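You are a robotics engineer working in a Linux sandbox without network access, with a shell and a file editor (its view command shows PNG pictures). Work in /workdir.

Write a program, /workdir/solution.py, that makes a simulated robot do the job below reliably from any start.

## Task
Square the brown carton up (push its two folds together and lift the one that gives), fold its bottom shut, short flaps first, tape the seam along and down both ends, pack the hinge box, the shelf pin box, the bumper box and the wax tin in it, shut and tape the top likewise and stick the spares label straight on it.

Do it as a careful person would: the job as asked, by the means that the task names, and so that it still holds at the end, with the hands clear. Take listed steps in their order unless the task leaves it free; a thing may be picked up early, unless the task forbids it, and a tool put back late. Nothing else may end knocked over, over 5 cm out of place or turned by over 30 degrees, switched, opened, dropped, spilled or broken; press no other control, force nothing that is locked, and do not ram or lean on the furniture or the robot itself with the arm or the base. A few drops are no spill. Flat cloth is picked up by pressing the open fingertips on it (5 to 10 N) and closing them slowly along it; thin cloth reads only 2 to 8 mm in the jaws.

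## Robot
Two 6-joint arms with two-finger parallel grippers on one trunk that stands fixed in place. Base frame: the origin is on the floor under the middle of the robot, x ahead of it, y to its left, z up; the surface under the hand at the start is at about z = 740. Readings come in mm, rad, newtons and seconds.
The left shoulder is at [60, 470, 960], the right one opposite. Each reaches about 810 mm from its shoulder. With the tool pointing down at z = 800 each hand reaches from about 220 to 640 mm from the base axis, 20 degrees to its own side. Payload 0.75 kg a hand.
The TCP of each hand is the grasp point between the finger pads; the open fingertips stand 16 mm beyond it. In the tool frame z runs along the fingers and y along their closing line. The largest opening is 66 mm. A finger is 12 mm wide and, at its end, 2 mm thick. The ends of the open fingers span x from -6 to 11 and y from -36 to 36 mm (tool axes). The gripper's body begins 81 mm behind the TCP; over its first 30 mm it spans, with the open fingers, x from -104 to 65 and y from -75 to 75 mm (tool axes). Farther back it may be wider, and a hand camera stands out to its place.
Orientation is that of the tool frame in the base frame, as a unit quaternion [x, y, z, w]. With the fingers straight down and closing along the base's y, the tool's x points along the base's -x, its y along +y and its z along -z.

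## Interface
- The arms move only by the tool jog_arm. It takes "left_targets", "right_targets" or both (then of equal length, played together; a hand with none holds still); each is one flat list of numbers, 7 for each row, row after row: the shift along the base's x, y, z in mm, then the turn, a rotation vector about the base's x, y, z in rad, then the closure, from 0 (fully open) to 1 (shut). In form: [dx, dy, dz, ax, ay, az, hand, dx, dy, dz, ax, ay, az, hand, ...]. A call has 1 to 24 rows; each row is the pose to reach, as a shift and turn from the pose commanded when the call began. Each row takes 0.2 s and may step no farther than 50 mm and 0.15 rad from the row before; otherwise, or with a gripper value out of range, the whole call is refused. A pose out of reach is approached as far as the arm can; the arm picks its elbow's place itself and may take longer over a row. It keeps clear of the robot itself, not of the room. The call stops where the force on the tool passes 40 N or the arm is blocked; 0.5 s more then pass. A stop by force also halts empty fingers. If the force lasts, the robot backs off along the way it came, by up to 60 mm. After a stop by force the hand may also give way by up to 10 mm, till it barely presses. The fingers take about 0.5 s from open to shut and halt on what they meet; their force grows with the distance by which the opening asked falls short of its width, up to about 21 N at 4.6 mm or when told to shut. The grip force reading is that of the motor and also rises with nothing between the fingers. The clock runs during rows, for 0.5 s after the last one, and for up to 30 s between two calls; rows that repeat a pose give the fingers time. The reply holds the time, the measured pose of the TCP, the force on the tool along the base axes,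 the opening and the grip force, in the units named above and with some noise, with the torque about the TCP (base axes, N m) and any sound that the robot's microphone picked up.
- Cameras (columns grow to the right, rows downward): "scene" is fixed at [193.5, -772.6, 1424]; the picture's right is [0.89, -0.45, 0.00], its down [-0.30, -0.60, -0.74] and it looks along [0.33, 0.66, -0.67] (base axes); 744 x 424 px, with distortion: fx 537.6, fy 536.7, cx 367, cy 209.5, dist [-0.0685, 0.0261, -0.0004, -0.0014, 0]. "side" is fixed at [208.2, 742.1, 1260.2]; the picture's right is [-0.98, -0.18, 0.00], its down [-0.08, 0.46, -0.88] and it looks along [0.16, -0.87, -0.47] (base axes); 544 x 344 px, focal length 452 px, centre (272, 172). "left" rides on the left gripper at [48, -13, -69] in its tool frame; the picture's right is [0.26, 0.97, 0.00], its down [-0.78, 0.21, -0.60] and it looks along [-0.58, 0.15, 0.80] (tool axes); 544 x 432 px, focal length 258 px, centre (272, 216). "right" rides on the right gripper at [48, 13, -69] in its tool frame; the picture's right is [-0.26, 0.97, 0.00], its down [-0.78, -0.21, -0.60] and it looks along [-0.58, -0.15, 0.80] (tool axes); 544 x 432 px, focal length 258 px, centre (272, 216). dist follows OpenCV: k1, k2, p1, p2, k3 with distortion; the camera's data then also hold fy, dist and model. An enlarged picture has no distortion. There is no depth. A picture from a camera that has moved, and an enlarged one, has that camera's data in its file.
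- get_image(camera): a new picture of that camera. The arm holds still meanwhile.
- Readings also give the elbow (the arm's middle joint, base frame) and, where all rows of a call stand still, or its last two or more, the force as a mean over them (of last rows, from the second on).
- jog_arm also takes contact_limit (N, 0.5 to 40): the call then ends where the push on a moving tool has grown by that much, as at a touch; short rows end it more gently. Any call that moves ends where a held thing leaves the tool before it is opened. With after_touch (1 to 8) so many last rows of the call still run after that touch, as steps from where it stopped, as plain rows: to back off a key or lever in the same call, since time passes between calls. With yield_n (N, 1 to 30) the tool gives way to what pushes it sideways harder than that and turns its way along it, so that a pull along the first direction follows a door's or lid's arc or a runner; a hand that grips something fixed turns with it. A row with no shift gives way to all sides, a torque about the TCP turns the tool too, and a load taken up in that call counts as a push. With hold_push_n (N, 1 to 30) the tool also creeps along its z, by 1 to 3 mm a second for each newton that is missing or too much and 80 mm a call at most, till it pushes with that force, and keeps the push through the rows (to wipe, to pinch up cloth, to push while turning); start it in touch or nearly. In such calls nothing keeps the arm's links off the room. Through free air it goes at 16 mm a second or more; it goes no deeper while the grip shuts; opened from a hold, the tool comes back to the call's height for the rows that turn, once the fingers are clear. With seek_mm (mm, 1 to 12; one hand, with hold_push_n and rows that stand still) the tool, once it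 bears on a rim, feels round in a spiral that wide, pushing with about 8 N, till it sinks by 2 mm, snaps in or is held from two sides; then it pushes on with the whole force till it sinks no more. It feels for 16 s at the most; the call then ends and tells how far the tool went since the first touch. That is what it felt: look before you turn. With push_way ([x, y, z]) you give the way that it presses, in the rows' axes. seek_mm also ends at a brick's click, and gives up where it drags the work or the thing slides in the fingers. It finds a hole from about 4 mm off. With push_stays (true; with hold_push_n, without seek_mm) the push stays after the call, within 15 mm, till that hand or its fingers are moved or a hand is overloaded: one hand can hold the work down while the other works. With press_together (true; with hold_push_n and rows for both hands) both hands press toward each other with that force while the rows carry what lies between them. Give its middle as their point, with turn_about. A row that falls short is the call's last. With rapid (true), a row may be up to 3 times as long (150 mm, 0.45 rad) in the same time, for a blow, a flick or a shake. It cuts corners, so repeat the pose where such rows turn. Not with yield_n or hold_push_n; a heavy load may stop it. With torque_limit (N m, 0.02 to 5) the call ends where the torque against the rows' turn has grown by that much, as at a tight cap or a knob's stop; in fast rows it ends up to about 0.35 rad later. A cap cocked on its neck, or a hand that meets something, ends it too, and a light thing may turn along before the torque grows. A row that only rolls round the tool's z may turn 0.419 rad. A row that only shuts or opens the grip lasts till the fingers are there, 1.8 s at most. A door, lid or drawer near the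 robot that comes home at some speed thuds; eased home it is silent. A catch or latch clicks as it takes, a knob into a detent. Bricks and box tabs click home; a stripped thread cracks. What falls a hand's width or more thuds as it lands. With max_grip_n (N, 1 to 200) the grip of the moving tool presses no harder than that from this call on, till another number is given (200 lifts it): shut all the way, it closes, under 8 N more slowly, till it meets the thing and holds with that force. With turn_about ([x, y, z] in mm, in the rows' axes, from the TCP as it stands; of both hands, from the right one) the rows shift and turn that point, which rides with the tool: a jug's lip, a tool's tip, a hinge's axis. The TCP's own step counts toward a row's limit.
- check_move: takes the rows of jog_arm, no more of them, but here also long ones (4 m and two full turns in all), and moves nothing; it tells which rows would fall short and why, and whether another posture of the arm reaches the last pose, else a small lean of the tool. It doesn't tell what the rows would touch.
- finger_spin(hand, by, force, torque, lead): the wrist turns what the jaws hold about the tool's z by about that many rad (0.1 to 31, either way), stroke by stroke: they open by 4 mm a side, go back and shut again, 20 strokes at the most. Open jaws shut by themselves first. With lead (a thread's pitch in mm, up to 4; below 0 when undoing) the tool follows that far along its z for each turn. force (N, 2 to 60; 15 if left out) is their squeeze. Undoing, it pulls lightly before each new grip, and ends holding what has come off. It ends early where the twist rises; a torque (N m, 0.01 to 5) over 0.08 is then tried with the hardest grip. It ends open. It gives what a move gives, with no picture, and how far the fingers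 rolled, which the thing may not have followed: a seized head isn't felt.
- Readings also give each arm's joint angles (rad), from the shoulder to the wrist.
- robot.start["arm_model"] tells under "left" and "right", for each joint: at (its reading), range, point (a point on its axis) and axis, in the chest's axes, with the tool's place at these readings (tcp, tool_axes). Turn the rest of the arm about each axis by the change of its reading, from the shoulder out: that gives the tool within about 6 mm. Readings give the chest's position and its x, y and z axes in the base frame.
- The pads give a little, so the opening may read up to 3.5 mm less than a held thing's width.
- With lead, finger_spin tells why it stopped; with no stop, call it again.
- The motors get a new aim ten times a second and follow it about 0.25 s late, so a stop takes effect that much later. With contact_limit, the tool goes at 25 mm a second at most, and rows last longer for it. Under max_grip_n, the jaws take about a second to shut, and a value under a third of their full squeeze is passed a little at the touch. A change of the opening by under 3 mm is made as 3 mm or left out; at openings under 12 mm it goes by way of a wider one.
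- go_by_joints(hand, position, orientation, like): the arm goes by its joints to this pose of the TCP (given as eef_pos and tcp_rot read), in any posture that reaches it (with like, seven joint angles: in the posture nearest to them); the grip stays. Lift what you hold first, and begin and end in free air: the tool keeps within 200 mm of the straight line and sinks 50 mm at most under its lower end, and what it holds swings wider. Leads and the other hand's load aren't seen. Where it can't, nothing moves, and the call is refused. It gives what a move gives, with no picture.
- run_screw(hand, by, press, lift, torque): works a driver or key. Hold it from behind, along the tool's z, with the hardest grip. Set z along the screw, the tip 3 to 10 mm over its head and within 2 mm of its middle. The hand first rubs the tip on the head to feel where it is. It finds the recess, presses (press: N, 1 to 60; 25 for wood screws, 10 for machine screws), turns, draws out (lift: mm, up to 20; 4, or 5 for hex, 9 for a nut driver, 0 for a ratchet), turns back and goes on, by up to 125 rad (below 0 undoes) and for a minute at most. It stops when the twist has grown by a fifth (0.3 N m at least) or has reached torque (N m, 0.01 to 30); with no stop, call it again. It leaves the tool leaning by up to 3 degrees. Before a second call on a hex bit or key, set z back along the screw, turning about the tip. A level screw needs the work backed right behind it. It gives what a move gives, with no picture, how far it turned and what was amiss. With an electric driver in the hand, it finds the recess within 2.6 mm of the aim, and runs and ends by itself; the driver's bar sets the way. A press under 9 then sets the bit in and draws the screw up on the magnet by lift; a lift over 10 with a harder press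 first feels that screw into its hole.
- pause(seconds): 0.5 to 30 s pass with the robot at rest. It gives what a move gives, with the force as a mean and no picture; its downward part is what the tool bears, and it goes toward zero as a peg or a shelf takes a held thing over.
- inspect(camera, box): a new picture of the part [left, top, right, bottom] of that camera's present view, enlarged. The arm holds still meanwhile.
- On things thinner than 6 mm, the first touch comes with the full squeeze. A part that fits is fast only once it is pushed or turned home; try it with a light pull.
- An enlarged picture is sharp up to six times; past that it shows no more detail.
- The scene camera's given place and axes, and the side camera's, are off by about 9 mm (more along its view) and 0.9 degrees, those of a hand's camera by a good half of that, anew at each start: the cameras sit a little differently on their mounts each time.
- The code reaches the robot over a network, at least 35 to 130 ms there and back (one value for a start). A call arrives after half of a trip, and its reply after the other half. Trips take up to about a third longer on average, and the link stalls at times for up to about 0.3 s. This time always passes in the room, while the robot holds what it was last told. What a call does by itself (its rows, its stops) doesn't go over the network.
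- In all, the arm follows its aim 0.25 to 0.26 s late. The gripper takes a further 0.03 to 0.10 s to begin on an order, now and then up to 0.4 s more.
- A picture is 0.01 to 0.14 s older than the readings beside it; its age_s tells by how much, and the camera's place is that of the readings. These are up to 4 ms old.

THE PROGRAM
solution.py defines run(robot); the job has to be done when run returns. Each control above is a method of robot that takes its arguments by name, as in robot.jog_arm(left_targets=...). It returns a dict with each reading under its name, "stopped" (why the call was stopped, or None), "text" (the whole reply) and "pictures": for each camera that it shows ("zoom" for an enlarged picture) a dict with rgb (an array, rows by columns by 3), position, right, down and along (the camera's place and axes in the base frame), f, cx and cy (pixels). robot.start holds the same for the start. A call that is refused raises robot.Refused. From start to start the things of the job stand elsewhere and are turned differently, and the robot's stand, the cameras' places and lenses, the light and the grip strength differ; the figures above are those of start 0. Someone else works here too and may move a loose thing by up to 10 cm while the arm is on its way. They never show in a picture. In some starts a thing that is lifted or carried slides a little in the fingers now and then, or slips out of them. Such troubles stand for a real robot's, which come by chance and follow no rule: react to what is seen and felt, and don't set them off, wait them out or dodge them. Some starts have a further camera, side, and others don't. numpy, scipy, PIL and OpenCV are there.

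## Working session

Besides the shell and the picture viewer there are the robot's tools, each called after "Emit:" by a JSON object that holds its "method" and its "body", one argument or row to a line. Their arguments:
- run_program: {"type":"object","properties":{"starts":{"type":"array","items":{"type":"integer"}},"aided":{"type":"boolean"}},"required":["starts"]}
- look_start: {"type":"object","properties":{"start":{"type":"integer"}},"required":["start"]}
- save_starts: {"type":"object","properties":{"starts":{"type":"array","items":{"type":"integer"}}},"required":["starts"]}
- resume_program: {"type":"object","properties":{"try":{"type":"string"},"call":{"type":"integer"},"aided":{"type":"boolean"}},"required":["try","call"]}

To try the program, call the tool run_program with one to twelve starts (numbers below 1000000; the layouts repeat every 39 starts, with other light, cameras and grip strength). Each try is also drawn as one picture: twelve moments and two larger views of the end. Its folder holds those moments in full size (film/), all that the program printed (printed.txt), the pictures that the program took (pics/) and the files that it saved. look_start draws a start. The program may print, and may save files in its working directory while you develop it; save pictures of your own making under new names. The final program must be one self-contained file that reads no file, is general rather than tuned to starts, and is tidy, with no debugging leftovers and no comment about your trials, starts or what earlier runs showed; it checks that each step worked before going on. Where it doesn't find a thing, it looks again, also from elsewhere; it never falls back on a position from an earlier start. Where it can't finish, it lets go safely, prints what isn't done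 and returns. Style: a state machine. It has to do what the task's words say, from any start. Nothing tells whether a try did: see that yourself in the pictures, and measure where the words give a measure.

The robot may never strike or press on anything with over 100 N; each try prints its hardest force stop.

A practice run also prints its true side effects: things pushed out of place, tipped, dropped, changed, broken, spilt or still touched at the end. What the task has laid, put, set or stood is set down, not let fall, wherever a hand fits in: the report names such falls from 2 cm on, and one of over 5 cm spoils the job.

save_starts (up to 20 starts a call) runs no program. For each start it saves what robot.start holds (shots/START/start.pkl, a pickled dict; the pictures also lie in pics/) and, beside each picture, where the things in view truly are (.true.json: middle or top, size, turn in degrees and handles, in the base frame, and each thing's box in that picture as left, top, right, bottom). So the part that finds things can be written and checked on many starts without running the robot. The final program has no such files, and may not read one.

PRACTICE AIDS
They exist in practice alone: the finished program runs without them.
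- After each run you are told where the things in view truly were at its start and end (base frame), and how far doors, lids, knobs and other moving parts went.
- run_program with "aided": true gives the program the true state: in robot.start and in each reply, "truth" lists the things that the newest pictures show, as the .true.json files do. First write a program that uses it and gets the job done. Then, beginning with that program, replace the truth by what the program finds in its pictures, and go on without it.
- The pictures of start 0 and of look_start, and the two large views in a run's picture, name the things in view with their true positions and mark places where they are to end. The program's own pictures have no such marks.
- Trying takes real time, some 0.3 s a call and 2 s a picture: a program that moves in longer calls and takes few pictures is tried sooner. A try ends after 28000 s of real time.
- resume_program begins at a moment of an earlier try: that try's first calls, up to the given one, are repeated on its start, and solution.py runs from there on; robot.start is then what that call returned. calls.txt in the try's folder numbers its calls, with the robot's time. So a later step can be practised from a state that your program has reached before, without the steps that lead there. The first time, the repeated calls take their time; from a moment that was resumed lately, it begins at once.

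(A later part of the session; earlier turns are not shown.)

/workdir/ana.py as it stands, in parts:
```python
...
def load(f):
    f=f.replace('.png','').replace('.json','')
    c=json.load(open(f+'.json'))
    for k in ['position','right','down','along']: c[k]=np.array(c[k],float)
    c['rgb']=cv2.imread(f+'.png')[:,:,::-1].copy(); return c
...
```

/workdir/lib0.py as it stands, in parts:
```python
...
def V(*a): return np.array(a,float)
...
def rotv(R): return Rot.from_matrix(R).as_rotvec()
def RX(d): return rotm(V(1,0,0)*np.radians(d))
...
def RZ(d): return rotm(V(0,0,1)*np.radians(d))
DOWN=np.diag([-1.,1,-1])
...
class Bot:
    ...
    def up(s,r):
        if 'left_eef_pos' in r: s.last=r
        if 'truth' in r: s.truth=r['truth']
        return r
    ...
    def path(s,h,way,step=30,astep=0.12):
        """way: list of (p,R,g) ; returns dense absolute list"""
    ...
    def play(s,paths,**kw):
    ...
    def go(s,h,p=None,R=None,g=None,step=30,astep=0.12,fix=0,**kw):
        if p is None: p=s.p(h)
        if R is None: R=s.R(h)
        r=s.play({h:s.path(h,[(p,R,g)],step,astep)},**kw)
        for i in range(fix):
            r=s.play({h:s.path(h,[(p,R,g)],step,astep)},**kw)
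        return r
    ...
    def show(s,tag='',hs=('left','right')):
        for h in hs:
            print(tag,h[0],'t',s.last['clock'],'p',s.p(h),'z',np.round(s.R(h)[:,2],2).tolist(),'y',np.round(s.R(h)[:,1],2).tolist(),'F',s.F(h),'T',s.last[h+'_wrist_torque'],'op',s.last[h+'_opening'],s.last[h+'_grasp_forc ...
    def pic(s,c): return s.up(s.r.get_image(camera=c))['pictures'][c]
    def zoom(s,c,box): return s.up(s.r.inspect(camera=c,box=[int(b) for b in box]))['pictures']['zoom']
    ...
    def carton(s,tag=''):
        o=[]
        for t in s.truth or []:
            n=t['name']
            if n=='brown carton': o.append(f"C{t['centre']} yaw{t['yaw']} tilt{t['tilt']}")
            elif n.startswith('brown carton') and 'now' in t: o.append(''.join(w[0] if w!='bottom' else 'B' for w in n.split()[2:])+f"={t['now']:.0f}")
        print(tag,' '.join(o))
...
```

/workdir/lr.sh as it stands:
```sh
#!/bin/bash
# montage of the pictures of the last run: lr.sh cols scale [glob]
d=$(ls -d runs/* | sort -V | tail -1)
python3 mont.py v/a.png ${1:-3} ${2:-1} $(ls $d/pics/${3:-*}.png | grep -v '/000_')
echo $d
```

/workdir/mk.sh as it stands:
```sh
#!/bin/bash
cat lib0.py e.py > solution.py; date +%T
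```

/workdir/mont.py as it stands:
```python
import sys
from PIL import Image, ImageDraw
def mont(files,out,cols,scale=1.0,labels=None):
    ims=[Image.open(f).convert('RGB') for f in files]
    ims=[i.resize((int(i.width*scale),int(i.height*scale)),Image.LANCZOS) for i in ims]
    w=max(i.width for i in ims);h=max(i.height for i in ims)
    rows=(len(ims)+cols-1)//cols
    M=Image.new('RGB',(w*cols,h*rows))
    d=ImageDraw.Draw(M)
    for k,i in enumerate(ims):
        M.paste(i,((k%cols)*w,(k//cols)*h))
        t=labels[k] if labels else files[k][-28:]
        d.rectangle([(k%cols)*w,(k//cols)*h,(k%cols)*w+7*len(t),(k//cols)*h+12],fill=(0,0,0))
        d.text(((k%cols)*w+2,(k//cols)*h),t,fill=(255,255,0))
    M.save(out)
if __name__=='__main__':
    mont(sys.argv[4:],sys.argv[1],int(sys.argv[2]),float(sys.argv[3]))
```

View /workdir/v/a.png

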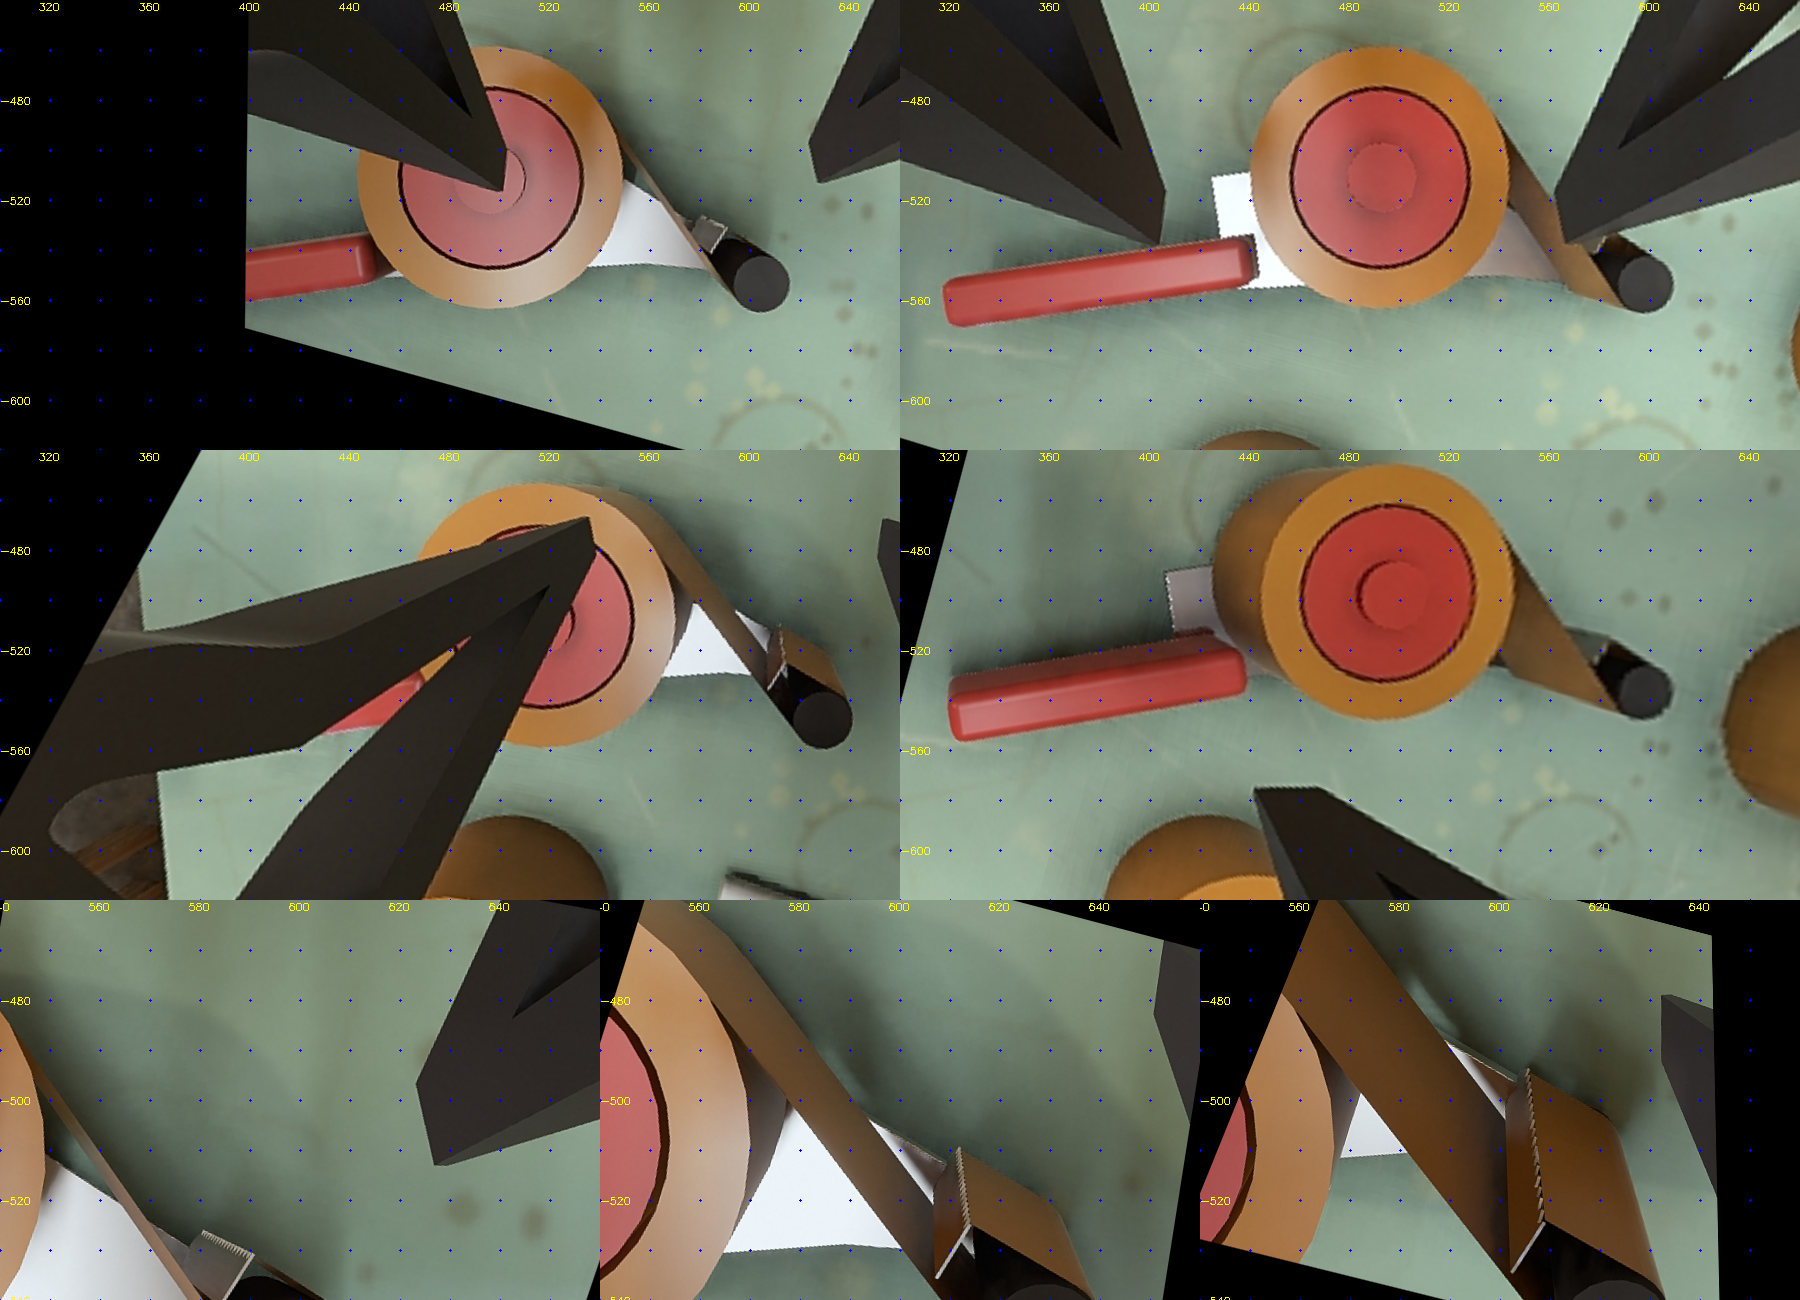

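```bash
cd /workdir; cat >> lib0.py <<'E'
LIM=np.array([[-3.054,3.054],[-1.815,1.222],[0.035,3.107],[-3.054,3.054],[-1.833,2.199],[-3.054,3.054]])
L1,L2,L3,OFF=305.94,300.,199.7,np.arctan2(60,300)
def _ry(a): c,s=np.cos(a),np.sin(a); return np.array([[c,0,s],[0,1,0],[-s,0,c]])
def _rx(a): c,s=np.cos(a),np.sin(a); return np.array([[1,0,0],[0,c,-s],[0,s,c]])
def _rz(a): c,s=np.cos(a),np.sin(a); return np.array([[c,-s,0],[s,c,0],[0,0,1]])
T0=np.array([[0,0,1.],[0,1,0],[-1,0,0]])
def sh(h): return V(60,470 if h=='left' else -470,960)
def fk(h,q):
    q=np.asarray(q,float)
    if len(q)==7: q=q[[0,1,3,4,5,6]]
    s=-1 if h=='left' else 1
    A=_rz(s*q[0])@_ry(q[1]); e=sh(h)+A@V(60,0,300)
    A=A@_ry(q[2]-np.pi/2+OFF); w=e+A@V(L2,0,0)
    A=A@_rx(s*q[3])@_ry(q[4])@_rx(s*q[5])
    return w+A@V(L3,0,0),A@T0,e,w
def ik(h,p,R,near=None):
    s=-1 if h=='left' else 1
    w=np.asarray(p,float)-R[:,2]*L3-sh(h); d=np.linalg.norm(w)
    c=(d*d-L1*L1-L2*L2)/(2*L1*L2)
    if abs(c)>1: return None
    q3=np.arccos(c); q1=np.arctan2(w[1],w[0])
    q2=np.arctan2(np.hypot(w[0],w[1]),w[2])-np.arctan2(L2*np.sin(q3),L1+L2*np.cos(q3))-OFF
    M=(_rz(q1)@_ry(q2+q3-np.pi/2+OFF)).T@R@T0.T
    out=[]
    for k in (1,-1):
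        q5=k*np.arccos(np.clip(M[0,0],-1,1)); q4=np.arctan2(k*M[1,0],-k*M[2,0]); q6=np.arctan2(k*M[0,1],k*M[0,2])
        out.append(V(s*q1,q2,q3,s*q4,q5,s*q6))
    if near is not None:
        near=np.asarray(near,float)
        if len(near)==7: near=near[[0,1,3,4,5,6]]
        return min(out,key=lambda q:np.abs(q-near).sum())
    return min(out,key=lambda q:abs(q[3]))
def margin(q): return -9 if q is None else float(np.min(np.minimum(q-LIM[:,0],LIM[:,1]-q)))
E
python3 - <<'E'
from lib0 import *
np.set_printoptions(precision=3)
import pickle
for s in (0,11):
  d=pickle.load(open(f'shots/{s}/start.pkl','rb'))
  for h in('left','right'):
    p,R,e,w=fk(h,d[h+'_joint angles']); print(p,d[h+'_eef_pos'],rotv(R@Rot.from_quat(d[h+'_tcp_rot']).as_matrix().T),ik(h,p,R),d[h+'_joint angles'])
p,R,e,w=fk('right',[0.11, 0.61, 0.0, 1.28, -0.44, 1.32, -1.36]);print(p,R[:,2],R[:,1])
for a in (0,15,30,45): print(a,ik('left',V(460,26,758),RX(-a)@RZ(-90)@DOWN))
E
```

```text
[ 241.453  158.667 1021.284] [261.2, 125.3, 1076.1] [ 0.17   0.102 -0.001] [1.042 0.154 1.323 0.002 1.686 1.037] [1.042, 0.154, 0.0, 1.323, 0.002, 1.686, 1.037]
[ 335.387 -219.018  944.908] [373.8, -184.2, 997.8] [-0.132  0.145  0.001] [0.738 0.248 1.452 0.002 1.463 0.733] [0.738, 0.248, 0.0, 1.452, 0.002, 1.463, 0.733]
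[ 380.001  336.532 1013.544] [418.3, 320.3, 1068.1] [0.074 0.185 0.001] [0.394 0.112 1.405 0.002 1.646 0.391] [0.394, 0.112, 0.0, 1.405, 0.002, 1.646, 0.391]
[ 318.931 -102.593  934.308] [345.3, -65.9, 988.5] [-0.16   0.116 -0.   ] [0.956 0.515 1.068 0.002 1.583 0.948] [0.956, 0.515, 0.0, 1.068, 0.002, 1.583, 0.948]
[ 504.929 -503.76   846.679] [-0.171 -0.434 -0.885] [-0.98  -0.022  0.199]
0 [ 0.837  1.213  0.332 -0.     1.399 -0.733]
15 [ 0.776  1.003  0.781  0.223  0.986 -0.902]
30 [ 0.71   0.923  1.022  0.602  0.733 -1.26 ]
45 [ 0.648  0.916  1.169  1.143  0.668 -1.796]
```

```bash
cd /workdir; sed -i 's/A=A@_ry(q\[2\]-np.pi\/2+OFF)/A=A@_ry(q[2]-np.pi\/2)/; s/    M=(_rz(q1)@_ry(q2+q3-np.pi\/2+OFF)).T@R@T0.T/    q3+=OFF; M=(_rz(q1)@_ry(q2+q3-np.pi\/2)).T@R@T0.T/' lib0.py
python3 - <<'E'
from lib0 import *
np.set_printoptions(precision=3)
import pickle
for s in (0,11):
  d=pickle.load(open(f'shots/{s}/start.pkl','rb'))
  for h in('left','right'):
    p,R,e,w=fk(h,d[h+'_joint angles']); print(p,d[h+'_eef_pos'],rotv(R@Rot.from_quat(d[h+'_tcp_rot']).as_matrix().T),ik(h,p,R),d[h+'_joint angles'])
p,R,e,w=fk('right',[0.11, 0.61, 0.0, 1.28, -0.44, 1.32, -1.36]);print(p,R[:,2],R[:,1])
for a in (0,15,30,45): print(a,ik('left',V(460,26,758),RX(-a)@RZ(-90)@DOWN))
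E
cat > e.py <<'E'
def run(robot):
    b=Bot(robot)
    # camera on the outer side
    RL=RX(-20)@RZ(-90)@DOWN; RR=RX(30)@RZ(90)@DOWN
    b.play({'left':b.path('left',[(V(460,40,860),RL,1)]),'right':b.path('right',[(V(460,-415,860),RR,1)])})
    b.play({'left':b.path('left',[(V(460,40,790),RL,1)]),'right':b.path('right',[(V(460,-415,790),RR,1)])})
    b.show('pre'); b.pic('left'); b.pic('right')
    for h in ('left','right'):
        r=b.go(h,b.p(h)-V(0,0,50),step=5,contact_limit=5); print(r['stopped']); b.show('touch',[h])
    b.pic('left'); b.pic('right'); b.zoom('scene',[220,130,520,424]); b.zoom('side',[120,80,340,280])
E
./mk.sh
```

```text
[ 261.311  124.681 1075.69 ] [261.2, 125.3, 1076.1] [-0.001  0.003 -0.001] [1.042 0.154 1.323 0.002 1.686 1.037] [1.042, 0.154, 0.0, 1.323, 0.002, 1.686, 1.037]
[ 374.176 -183.743  997.786] [373.8, -184.2, 997.8] [ 0.001 -0.001  0.001] [0.738 0.248 1.452 0.002 1.463 0.733] [0.738, 0.248, 0.0, 1.452, 0.002, 1.463, 0.733]
[ 418.53   320.514 1067.892] [418.3, 320.3, 1068.1] [-0.002  0.003  0.001] [0.394 0.112 1.405 0.002 1.646 0.391] [0.394, 0.112, 0.0, 1.405, 0.002, 1.646, 0.391]
[345.233 -65.342 988.235] [345.3, -65.9, 988.5] [ 0.001  0.002 -0.   ] [0.956 0.515 1.068 0.002 1.583 0.948] [0.956, 0.515, 0.0, 1.068, 0.002, 1.583, 0.948]
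[ 564.052 -497.23   895.642] [ 0.006 -0.414 -0.91 ] [-1.    -0.024  0.004]
0 [ 0.837  1.213  0.529 -0.     1.399 -0.733]
15 [ 0.776  1.003  0.978  0.223  0.986 -0.902]
30 [ 0.71   0.923  1.22   0.602  0.733 -1.26 ]
45 [ 0.648  0.916  1.366  1.143  0.668 -1.796]
05:50:14
```

Emit:
{"method": "run_program", "body": {
  "starts": [0],
  "aided": true
}}

```text
start 0: the program ran to its end; ended at 10 s after 10 calls; force stops 0; side effects: none; picture: runs/007_start0/film.png
truly, at the start (base frame, mm): brown carton middle [460.0, -98.0, 742.0], turned -90.0 degrees; hinge box middle [367.0, 90.0, 760.0], turned -70.0 degrees; brown carton inside top [415.0, -98.0, 828.0], turned -90.0 degrees; shelf pin box middle [328.0, 222.0, 755.0], turned 138.0 degrees; bumper box middle [453.0, 215.0, 752.0], turned 140.0 degrees; wax tin middle [465.0, 92.0, 757.0], turned -99.0 degrees; spares label middle [605.0, 142.0, 815.0], turned -90.0 degrees; brown carton back bottom flap middle [366.0, -268.0, 752.0], turned to 0.0 degrees (shut 90.0, open 0.0); brown carton front bottom flap middle [366.0, -98.0, 742.0], turned to 0.0 degrees (shut 90.0, open 0.0); brown carton back wall middle [460.0, -268.0, 752.0], turned to 178.0 degrees (shut 90.0, open 0.0); brown carton left bottom flap middle [370.0, -63.0, 749.0], turned to 0.0 degrees (shut 90.0, open 0.0); brown carton right bottom flap middle [370.0, -303.0, 745.0], turned to -0.0 degrees (shut 90.0, open 0.0); brown carton left wall middle [460.0, -63.0, 749.0], turned to 2.0 degrees (shut 90.0, open 0.0); brown carton right wall middle [460.0, -303.0, 745.0], turned to 2.0 degrees (shut 90.0, open 0.0); brown carton back top flap middle [554.0, -268.0, 752.0], turned to 0.0 degrees (shut 90.0,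 open 0.0); brown carton front top flap middle [554.0, -98.0, 742.0], turned to 0.0 degrees (shut 90.0, open 0.0)
truly, at the end (base frame, mm): brown carton middle [460.0, -98.0, 742.0], turned -90.0 degrees; hinge box middle [367.0, 90.0, 760.0], turned -70.0 degrees; brown carton inside top [415.0, -98.0, 828.0], turned -90.0 degrees; shelf pin box middle [328.0, 222.0, 755.0], turned 138.0 degrees; bumper box middle [453.0, 215.0, 752.0], turned 140.0 degrees; wax tin middle [465.0, 92.0, 757.0], turned -99.0 degrees; spares label middle [605.0, 142.0, 815.0], turned -90.0 degrees; brown carton left wall middle [460.0, -63.0, 749.0], turned to 2.0 degrees (shut 90.0, open 0.0); red tape gun middle [474.0, -529.0, 769.0], turned 10.0 degrees; brown carton right wall middle [460.0, -303.0, 745.0], turned to 2.0 degrees (shut 90.0, open 0.0); brown carton left bottom flap middle [370.0, -63.0, 749.0], turned to 0.0 degrees (shut 90.0, open 0.0); brown carton left top flap middle [550.0, -63.0, 749.0], turned to 0.0 degrees (shut 90.0, open 0.0); brown carton right bottom flap middle [370.0, -303.0, 745.0], turned to -0.0 degrees (shut 90.0, open 0.0); brown carton right top flap middle [550.0, -303.0, 745.0], turned to -0.0 degrees (shut 90.0, open 0.0); brown carton back wall middle [460.0, -268.0, 752.0], turned to 178.0 degrees (shut 90.0, open 0.0); brown carton front bottom flap middle [366.0, -98.0, 742.0], turned to 0.0 degrees (shut 90.0, open 0.0)
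truly, parts that move: brown carton back bottom flap turns from 90 (shut) to 0 (open) degrees: 0 at the start, 0 to 0 on the way, 0 at the end; brown carton front bottom flap turns from 90 (shut) to 0 (open) degrees: 0 at the start, 0 to 0 on the way, 0 at the end; brown carton back wall turns from 90 (shut) to 0 (open) degrees: 178 at the start, 178 to 178 on the way, 178 at the end; brown carton left bottom flap turns from 90 (shut) to 0 (open) degrees: 0 at the start, 0 to 0 on the way, 0 at the end; brown carton right bottom flap turns from 90 (shut) to 0 (open) degrees: -0 at the start, -0 to -0 on the way, -0 at the end; brown carton left wall turns from 90 (shut) to 0 (open) degrees: 2 at the start, 2 to 2 on the way, 2 at the end; brown carton right wall turns from 90 (shut) to 0 (open) degrees: 2 at the start, 2 to 2 on the way, 2 at the end; brown carton back top flap turns from 90 (shut) to 0 (open) degrees: 0 at the start, 0 to 0 on the way, 0 at the end
pre l t 4.7 p [465.1  38.8 794.9] z [0.0, -0.35, -0.94] y [1.0, -0.0, 0.0] F [ 0.7 -1.1  2.8] T [0.06, 0.09, 0.02] op 0.0 15.6 q [0.73, 0.88, 0.0, 1.12, 0.32, 0.93, -1.01]
pre r t 4.7 p [ 465.1 -416.6  792.3] z [0.01, 0.5, -0.87] y [-1.0, -0.0, -0.01] F [1.1 0.6 3. ] T [-0.02, 0.06, 0.03] op 0.0 16.5 q [-0.11, 0.54, 0.0, 1.87, 0.68, 0.92, -2.16]
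STOP stopped in row 9 (left hand): the force on the tool changed by as much as was asked; the commanded pose now lies on the row's line, as far along as the tool got
stopped in row 9 (left hand): the force on the tool changed by as much as was asked; the commanded pose now lies on the row's line, as far along as the tool got
touch l t 7.1 p [463.8  40.3 761.3] z [-0.0, -0.34, -0.94] y [1.0, -0.0, 0.0] F [1.2 0.2 1. ] T [-0.05, -0.04, -0.01] op 0.0 14.9 q [0.73, 0.94, 0.0, 1.12, 0.34, 0.87, -1.03]
STOP stopped in row 8 (right hand): the force on the tool changed by as much as was asked; the commanded pose now lies on the row's line, as far along as the tool got
stopped in row 8 (right hand): the force on the tool changed by as much as was asked; the commanded pose now lies on the row's line, as far along as the tool got
touch r t 9.4 p [ 464.8 -416.4  763.3] z [0.01, 0.5, -0.86] y [-1.0, 0.0, -0.01] F [-1.4 -0.2  2.9] T [-0.03, -0.06, -0.01] op 0.0 16.8 q [-0.12, 0.61, 0.0, 1.87, 0.72, 0.86, -2.22]
```

```bash
cd /workdir; ./lr.sh 3 1
```

```text
runs/007_start0
```

View /workdir/v/a.png

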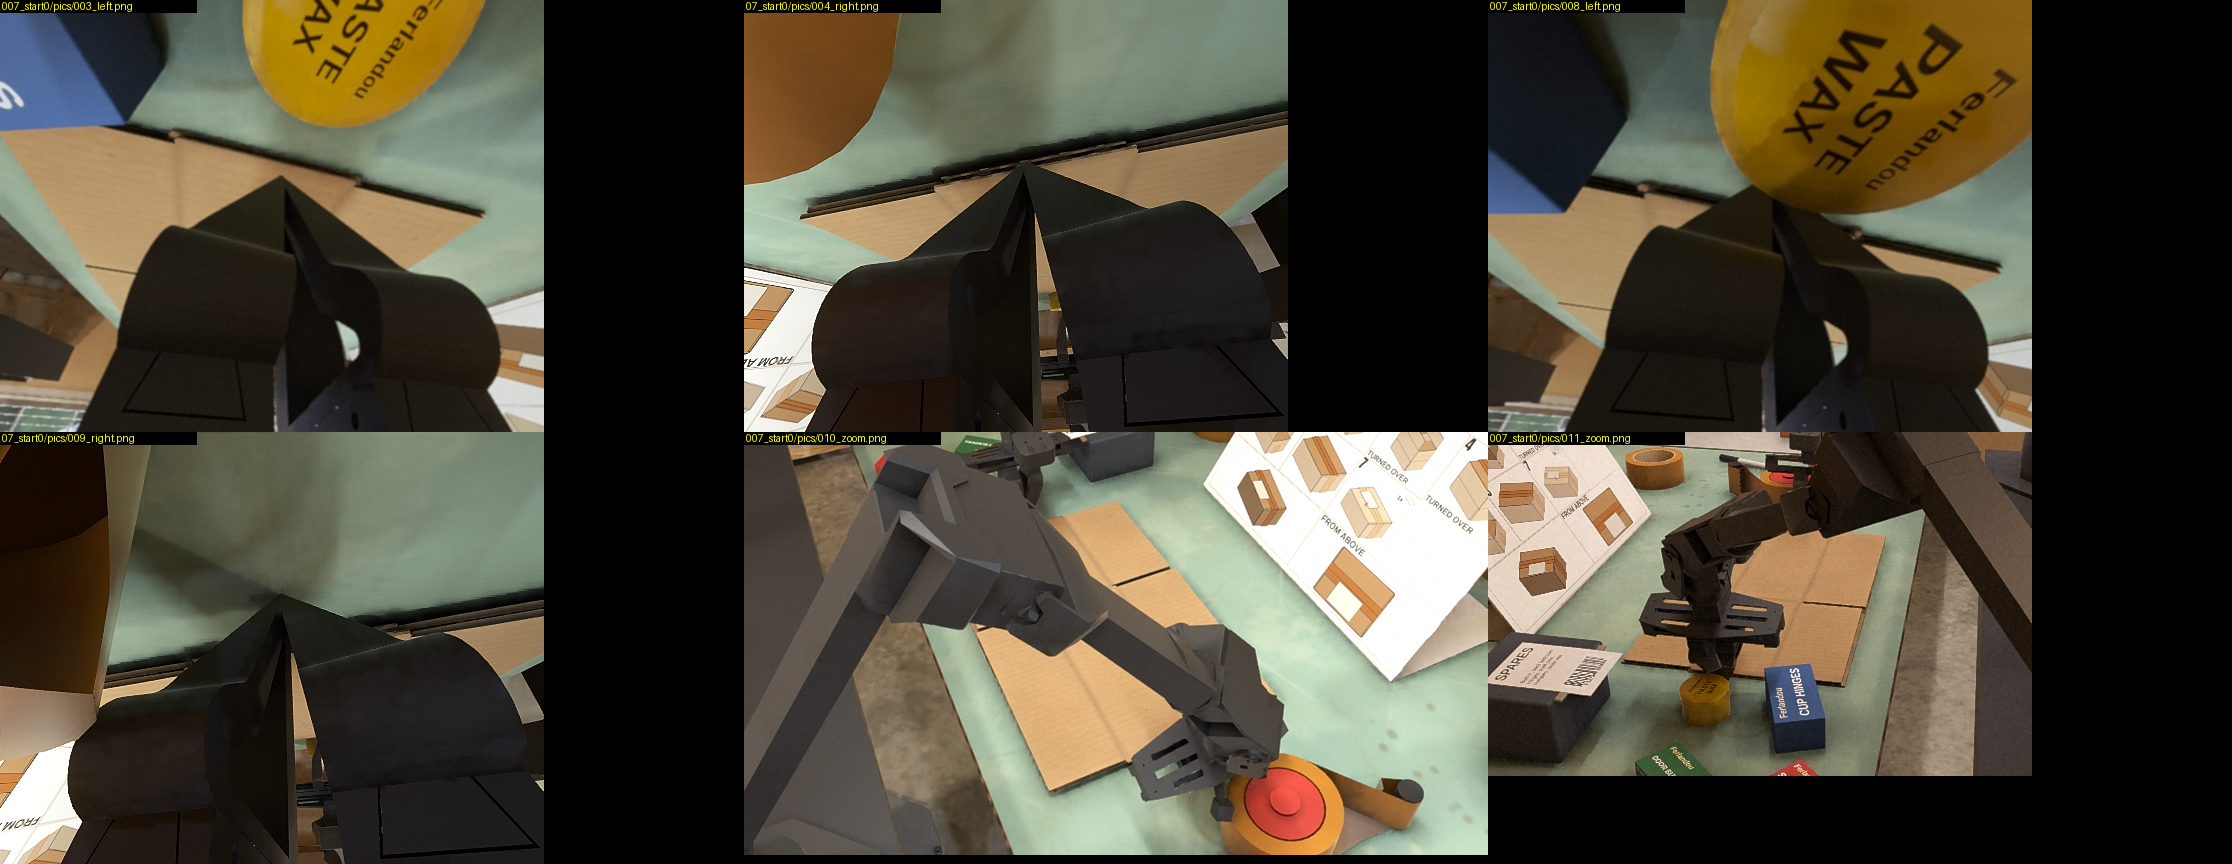

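```bash
cd /workdir; cat > e.py <<'E'
def run(robot):
    b=Bot(robot,{'left':1,'right':1})
    RL=RX(-20)@RZ(-90)@DOWN; RR=RX(15)@RZ(90)@DOWN
    b.go('right',V(460,-408,780),RR,fix=1)
    r=b.go('right',b.p('right')-V(0,0,50),step=5,contact_limit=5); b.show('touch',['right'])
    zr=b.p('right')[2]
    b.go('left',V(460,30,762),RL); b.show('l',['left']); b.carton()
    b.go('right',V(460,-396,zr+1),RR); b.show('r',['right']); b.carton()
    for y in (-390,-384,-378):
        b.go('right',V(460,y,zr+1),RR,step=4); b.show('r'); b.carton()
    b.pic('right');b.pic('left')
    p0=b.p('right')
    a0=2
    for a in (6,12,20,30,45):
        d=V(0,170*(np.cos(np.radians(a0))-np.cos(np.radians(a)))+3,170*(np.sin(np.radians(a))-np.sin(np.radians(a0))))
        b.go('right',p0+d+V(0,3,0),RR,step=8); b.show(f'a{a}'); b.carton()
    b.pic('right'); b.pic('side')
E
./mk.sh
```

```text
05:51:11
```

Emit:
{"method": "resume_program", "body": {
  "try": "007_start0",
  "call": 10,
  "aided": true
}}

```text
start 0: the program ran to its end; ended at 26 s after 17 calls; force stops 0; side effects: spares right is still touched; spares left is still touched; spares wax is still touched; picture: runs/008_start0/film.png
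truly, at the start (base frame, mm): brown carton middle [460.0, -98.0, 742.0], turned -90.0 degrees; hinge box middle [367.0, 90.0, 760.0], turned -70.0 degrees; brown carton inside top [415.0, -98.0, 828.0], turned -90.0 degrees; shelf pin box middle [328.0, 222.0, 755.0], turned 138.0 degrees; bumper box middle [453.0, 215.0, 752.0], turned 140.0 degrees; wax tin middle [465.0, 92.0, 757.0], turned -99.0 degrees; spares label middle [605.0, 142.0, 815.0], turned -90.0 degrees; brown carton back bottom flap middle [366.0, -268.0, 752.0], turned to 0.0 degrees (shut 90.0, open 0.0); brown carton front bottom flap middle [366.0, -98.0, 742.0], turned to 0.0 degrees (shut 90.0, open 0.0); brown carton back wall middle [460.0, -268.0, 752.0], turned to 178.0 degrees (shut 90.0, open 0.0); brown carton left bottom flap middle [370.0, -63.0, 749.0], turned to 0.0 degrees (shut 90.0, open 0.0); brown carton right bottom flap middle [370.0, -303.0, 745.0], turned to -0.0 degrees (shut 90.0, open 0.0); brown carton left wall middle [460.0, -63.0, 749.0], turned to 2.0 degrees (shut 90.0, open 0.0); brown carton right wall middle [460.0, -303.0, 745.0], turned to 2.0 degrees (shut 90.0, open 0.0); brown carton back top flap middle [554.0, -268.0, 752.0], turned to 0.0 degrees (shut 90.0, open 0.0); brown carton front top flap middle [554.0, -98.0, 742.0], turned to 0.0 degrees (shut 90.0, open 0.0)
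truly, at the end (base frame, mm): brown carton middle [476.0, -68.0, 776.0], turned -91.0 degrees; hinge box middle [370.0, 103.0, 760.0], turned -70.0 degrees; brown carton inside top [431.0, -43.0, 859.0], turned -91.0 degrees; shelf pin box middle [328.0, 222.0, 755.0], turned 138.0 degrees; bumper box middle [453.0, 215.0, 752.0], turned 140.0 degrees; wax tin middle [465.0, 93.0, 757.0], turned -99.0 degrees; spares label middle [605.0, 142.0, 815.0], turned -90.0 degrees; brown carton left wall middle [476.0, -33.0, 772.0], turned to 2.0 degrees (shut 90.0, open 0.0); brown carton right wall middle [473.0, -264.0, 837.0], turned to 2.0 degrees (shut 90.0, open 0.0); brown carton left bottom flap middle [386.0, -32.0, 772.0], turned to 0.2 degrees (shut 90.0, open 0.0); brown carton left top flap middle [566.0, -34.0, 772.0], turned to 0.0 degrees (shut 90.0, open 0.0); brown carton right bottom flap middle [383.0, -263.0, 837.0], turned to -0.0 degrees (shut 90.0, open 0.0); brown carton back wall middle [474.0, -228.0, 834.0], turned to 178.0 degrees (shut 90.0, open 0.0); brown carton right top flap middle [563.0, -265.0, 837.0], turned to -0.0 degrees (shut 90.0, open 0.0); brown carton front bottom flap middle [382.0, -67.0, 776.0], turned to -0.0 degrees (shut 90.0, open 0.0); brown carton front top flap middle [569.0, -69.0, 776.0], turned to 0.0 degrees (shut 90.0, open 0.0)
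truly, parts that move: brown carton back bottom flap turns from 90 (shut) to 0 (open) degrees: 0 at the start, 0 to 0 on the way, 0 at the end; brown carton front bottom flap turns from 90 (shut) to 0 (open) degrees: 0 at the start, 0 to 0 on the way, -0 at the end; brown carton back wall turns from 90 (shut) to 0 (open) degrees: 178 at the start, 178 to 178 on the way, 178 at the end; brown carton left bottom flap turns from 90 (shut) to 0 (open) degrees: 0 at the start, 0 to 0.2 on the way, 0.2 at the end; brown carton right bottom flap turns from 90 (shut) to 0 (open) degrees: -0 at the start, -0 to -0 on the way, -0 at the end; brown carton left wall turns from 90 (shut) to 0 (open) degrees: 2 at the start, 2 to 2 on the way, 2 at the end; brown carton right wall turns from 90 (shut) to 0 (open) degrees: 2 at the start, 2 to 2 on the way, 2 at the end; brown carton back top flap turns from 90 (shut) to 0 (open) degrees: 0 at the start, 0 to 0 on the way, 0 at the end
.01]
r r t 18.6 p [ 459.5 -386.7  760.3] z [0.0, 0.26, -0.97] y [-1.0, 0.01, 0.0] F [-3.4 -7.5 -0.3] T [-0.09, 0.1, 0.02] op 0.0 15.9 q [0.08, 0.55, 0.0, 1.89, 0.4, 0.72, -1.78]
 C[462.0, -89.0, 742.0] yaw-90.0 tilt0 lw=2 rw=2 lBf=0 bw=178 rBf=-0 ltf=0 rtf=-0 fBf=0
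a6 l t 19.7 p [464.7  36.  766.4] z [0.0, -0.34, -0.94] y [1.0, 0.0, 0.0] F [-5.5  8.6  6. ] T [0.0, -0.08, -0.05] op 0.0 15.6 q [0.74, 0.94, 0.0, 1.1, 0.32, 0.89, -1.01]
a6 r t 19.7 p [ 458.6 -384.   764.1] z [-0.01, 0.26, -0.97] y [-1.0, 0.01, 0.02] F [-0.3 -9.  -4. ] T [-0.02, -0.06, -0.04] op 0.0 16.4 q [0.09, 0.55, 0.0, 1.88, 0.39, 0.74, -1.77]
 C[463.0, -87.0, 743.0] yaw-91.0 tilt1 lw=2 rw=2 lBf=0 bw=178 rBf=-0 ltf=0 rtf=-0 fBf=0
a12 l t 21.1 p [466.5  38.1 766.4] z [0.0, -0.34, -0.94] y [1.0, 0.01, 0.0] F [-5.4  9.4  6. ] T [0.01, -0.04, -0.03] op 0.0 15.8 q [0.73, 0.94, 0.0, 1.1, 0.32, 0.89, -1.01]
a12 r t 21.1 p [ 462.6 -380.5  790.7] z [0.01, 0.26, -0.97] y [-1.0, 0.01, -0.01] F [ 2.1 -8.3 -3.4] T [-0.09, 0.01, -0.02] op 0.0 16.6 q [0.1, 0.48, 0.0, 1.88, 0.37, 0.78, -1.73]
 C[466.0, -85.0, 751.0] yaw-90.0 tilt4 lw=2 rw=2 lBf=0 bw=178 rBf=-0 ltf=0 rtf=-0 fBf=0
a20 l t 22.6 p [467.2  39.1 766.4] z [0.0, -0.33, -0.94] y [1.0, 0.01, 0.0] F [-5.8  9.   6.6] T [0.07, -0.04, -0.04] op 0.0 15.6 q [0.73, 0.94, 0.0, 1.1, 0.32, 0.9, -1.01]
a20 r t 22.6 p [ 461.3 -376.7  813.6] z [0.01, 0.26, -0.97] y [-1.0, 0.01, -0.01] F [  0.7 -10.9  -2.2] T [0.03, -0.1, -0.05] op 0.0 16.4 q [0.1, 0.43, 0.0, 1.87, 0.35, 0.83, -1.7]
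 C[466.0, -83.0, 757.0] yaw-91.0 tilt7 lw=2 rw=2 lBf=0 ltf=0 rBf=-0 bw=178 rtf=-0 fBf=0 ftf=0
a30 l t 24.2 p [470.3  42.5 766.3] z [0.01, -0.33, -0.94] y [1.0, 0.01, 0.0] F [-4.6 11.2  7.7] T [0.06, -0.03, -0.06] op 0.0 15.7 q [0.72, 0.94, 0.0, 1.1, 0.32, 0.9, -1.01]
a30 r t 24.2 p [ 464.5 -368.4  839.6] z [-0.0, 0.25, -0.97] y [-1.0, 0.01, 0.0] F [  0.2 -17.3  -1.3] T [-0.09, -0.02, -0.12] op 0.0 16.7 q [0.13, 0.39, 0.0, 1.83, 0.31, 0.91, -1.62]
 C[469.0, -78.0, 765.0] yaw-91.0 tilt11 lw=2 rw=2 lBf=0 ltf=0 rBf=-0 bw=178 rtf=-0 fBf=0 ftf=0
a45 l t 26.1 p [476.7  50.3 766.5] z [0.01, -0.33, -0.94] y [1.0, 0.02, 0.0] F [-3.7 13.1 10.7] T [0.05, 0.03, 0.02] op 0.0 15.2 q [0.71, 0.94, 0.0, 1.1, 0.31, 0.9, -1.01]
a45 r t 26.1 p [ 469.7 -351.5  876.3] z [0.02, 0.24, -0.97] y [-1.0, 0.03, -0.02] F [ -1.5 -22.6   2.7] T [-0.12, 0.06, -0.07] op 0.0 17.0 q [0.17, 0.33, 0.0, 1.78, 0.28, 0.98, -1.52]
 C[475.0, -68.0, 776.0] yaw-91.0 tilt16 lw=2 rw=2 lBf=0 ltf=0 rBf=-0 bw=178 rtf=-0 fBf=-0 ftf=0
```

```bash
cd /workdir; cat runs/008_start0/calls.txt | tr '\n' ';'; echo; cut -c1-150 runs/008_start0/printed.txt | head -20; ./lr.sh 3 0.9
```

```text
1 3.5 s jog_arm;2 4.7 s jog_arm;3 4.7 s get_image;4 4.8 s get_image;5 7.1 s jog_arm;6 9.4 s jog_arm;7 9.4 s get_image;8 9.5 s get_image;9 9.5 s inspect;10 9.6 s inspect;11 10.8 s jog_arm;12 11.6 s jog_arm;13 13.8 s jog_arm;14 14.5 s jog_arm;15 15.3 s jog_arm;16 16.3 s jog_arm;17 17.2 s jog_arm;18 18.6 s jog_arm;19 18.6 s get_image;20 18.7 s get_image;21 19.7 s jog_arm;22 21.1 s jog_arm;23 22.6 s jog_arm;24 24.2 s jog_arm;25 26.1 s jog_arm;26 26.2 s get_image;27 26.3 s get_image;
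STOP stopped in row 8 (right hand): the force on the tool changed by as much as was asked; the commanded pose now lies on the row's line, as far along
touch r t 13.8 p [ 463.9 -409.2  759.6] z [0.02, 0.26, -0.97] y [-1.0, -0.0, -0.02] F [3.  0.2 1.9] T [0.0, 0.03, 0.05] op 0.0 16.7 q [0.03, 0.56, 0.0
l l t 14.5 p [460.5  31.7 765.9] z [0.0, -0.34, -0.94] y [1.0, -0.0, 0.0] F [-7.2  7.   2.3] T [-0.06, -0.08, -0.01] op 0.0 15.9 q [0.74, 0.94, 0.0, 1
 C[460.0, -98.0, 742.0] yaw-90.0 tilt0 lw=2 rw=2 lBf=0 ltf=0 rtf=-0 rBf=-0 bw=178 fBf=0
r r t 15.3 p [ 459.4 -396.2  759.9] z [-0.0, 0.26, -0.97] y [-1.0, -0.0, 0.0] F [ 1.4 -0.4  0. ] T [-0.05, -0.04, 0.0] op 0.0 16.9 q [0.06, 0.56, 0.0,
 C[460.0, -98.0, 742.0] yaw-90.0 tilt0 rw=2 lw=2 rBf=-0 bw=178 lBf=0 rtf=-0 ltf=0 bBf=0
r l t 16.3 p [460.5  31.4 765.9] z [0.0, -0.34, -0.94] y [1.0, -0.0, 0.0] F [-6.9  6.7  1.9] T [-0.09, -0.06, -0.06] op 0.0 15.6 q [0.75, 0.94, 0.0, 1
r r t 16.3 p [ 458.7 -391.6  760.2] z [-0.0, 0.26, -0.97] y [-1.0, -0.0, 0.0] F [ 1.6  0.  -0.4] T [-0.01, 0.04, 0.09] op 0.0 17.0 q [0.07, 0.56, 0.0,
 C[460.0, -93.0, 742.0] yaw-90.0 tilt0 lw=2 rw=2 lBf=0 rBf=-0 bw=178 ltf=0 rtf=-0 fBf=0
r l t 17.2 p [460.5  31.6 765.9] z [0.0, -0.34, -0.94] y [1.0, -0.0, 0.0] F [-5.8  6.8  3.4] T [-0.06, 0.0, -0.04] op 0.0 15.8 q [0.75, 0.94, 0.0, 1.1
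r r t 17.2 p [ 459.5 -390.3  760.1] z [0.0, 0.26, -0.97] y [-1.0, 0.02, 0.0] F [-1.5 -4.3  2. ] T [-0.01, 0.06, 0.14] op 0.0 16.5 q [0.07, 0.56, 0.0, 
 C[461.0, -92.0, 742.0] yaw-90.0 tilt0 lw=2 rw=2 lBf=0 rBf=-0 bw=178 ltf=0 rtf=-0 fBf=0
r l t 18.6 p [462.5  33.9 766.1] z [0.0, -0.34, -0.94] y [1.0, -0.0, 0.0] F [-5.2  7.   4.2] T [0.02, -0.06, -0.05] op 0.0 15.1 q [0.74, 0.94, 0.0, 1.
r r t 18.6 p [ 459.5 -386.7  760.3] z [0.0, 0.26, -0.97] y [-1.0, 0.01, 0.0] F [-3.4 -7.5 -0.3] T [-0.09, 0.1, 0.02] op 0.0 15.9 q [0.08, 0.55, 0.0, 1
 C[462.0, -89.0, 742.0] yaw-90.0 tilt0 lw=2 rw=2 lBf=0 bw=178 rBf=-0 ltf=0 rtf=-0 fBf=0
a6 l t 19.7 p [464.7  36.  766.4] z [0.0, -0.34, -0.94] y [1.0, 0.0, 0.0] F [-5.5  8.6  6. ] T [0.0, -0.08, -0.05] op 0.0 15.6 q [0.74, 0.94, 0.0, 1.1
a6 r t 19.7 p [ 458.6 -384.   764.1] z [-0.01, 0.26, -0.97] y [-1.0, 0.01, 0.02] F [-0.3 -9.  -4. ] T [-0.02, -0.06, -0.04] op 0.0 16.4 q [0.09, 0.55,
 C[463.0, -87.0, 743.0] yaw-91.0 tilt1 lw=2 rw=2 lBf=0 bw=178 rBf=-0 ltf=0 rtf=-0 fBf=0
a12 l t 21.1 p [466.5  38.1 766.4] z [0.0, -0.34, -0.94] y [1.0, 0.01, 0.0] F [-5.4  9.4  6. ] T [0.01, -0.04, -0.03] op 0.0 15.8 q [0.73, 0.94, 0.0, 
a12 r t 21.1 p [ 462.6 -380.5  790.7] z [0.01, 0.26, -0.97] y [-1.0, 0.01, -0.01] F [ 2.1 -8.3 -3.4] T [-0.09, 0.01, -0.02] op 0.0 16.6 q [0.1, 0.48, 
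runs/008_start0
```

View /workdir/v/a.png

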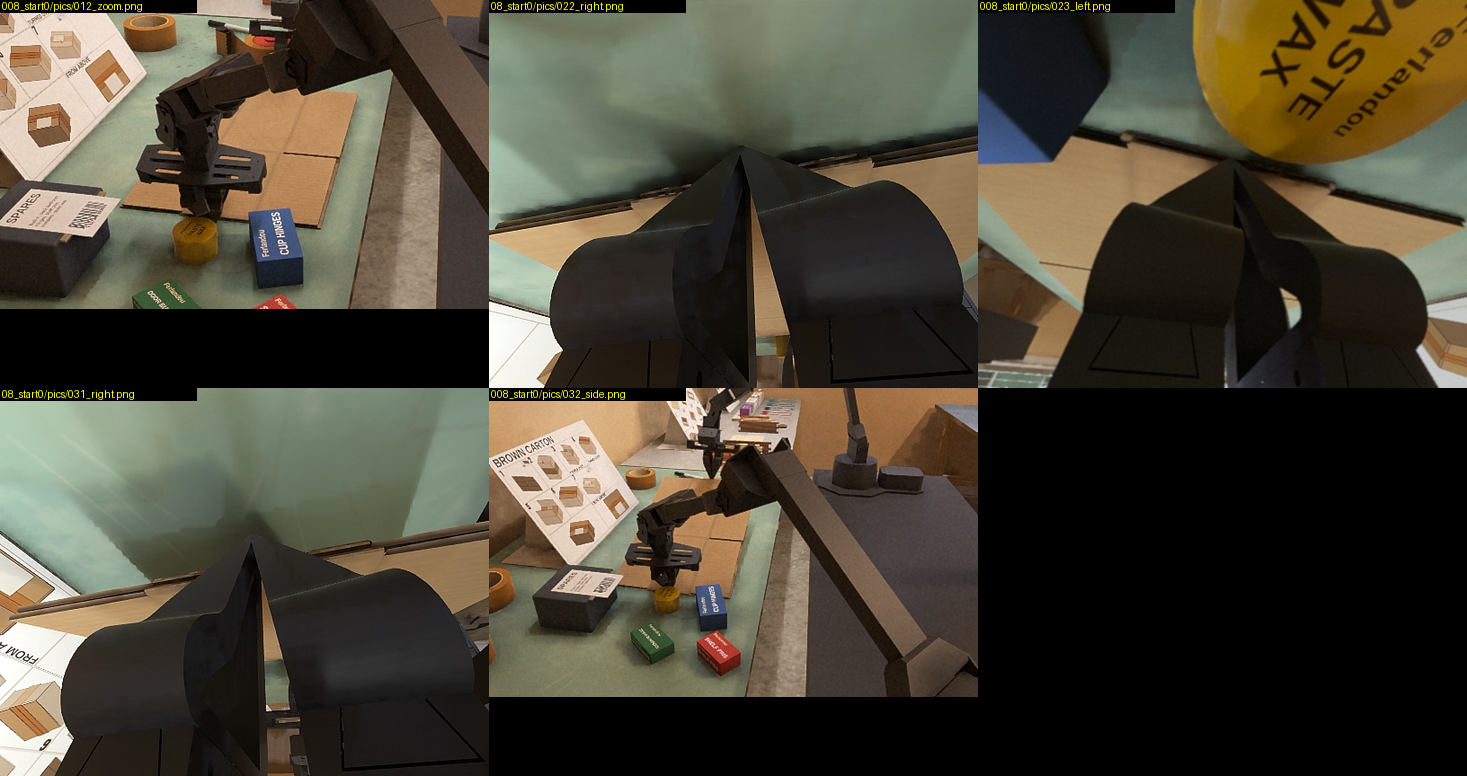

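```bash
cd /workdir; cat > e.py <<'E'
def run(robot):
    b=Bot(robot,{'left':1,'right':1})
    RL=RX(-15)@DOWN; RR=RX(10)@DOWN
    b.play({'left':b.path('left',[(V(460,40,830),None,1),(V(460,40,830),RL,1)]),'right':b.path('right',[(V(460,-410,830),None,1),(V(460,-410,830),RR,1)])})
    b.play({'left':b.path('left',[(V(460,36,775),RL,1)]),'right':b.path('right',[(V(460,-402,775),RR,1)])})
    for h in ('left','right'):
        r=b.go(h,b.p(h)-V(0,0,50),step=5,contact_limit=5); b.show('touch',[h])
    for f in (8,15,22,30):
        r=b.up(robot.jog_arm(left_targets=[0,0,0,0,0,0,1]*10,right_targets=[0,0,0,0,0,0,1]*10,press_together=True,hold_push_n=f))
        print(r['stopped'],r['text'][-300:] if f==8 else ''); b.show(f); b.carton()
    b.pic('right');b.pic('left')
    for k in range(3):
        r=b.up(robot.jog_arm(left_targets=[0,0,0,0,0,0,1]*5,right_targets=sum([[0,0,3*i,0,0,0,1] for i in range(1,6)],[]),press_together=True,hold_push_n=30))
        print(r['stopped']); b.show(f); b.carton()
E
./mk.sh
```

```text
05:53:28
```

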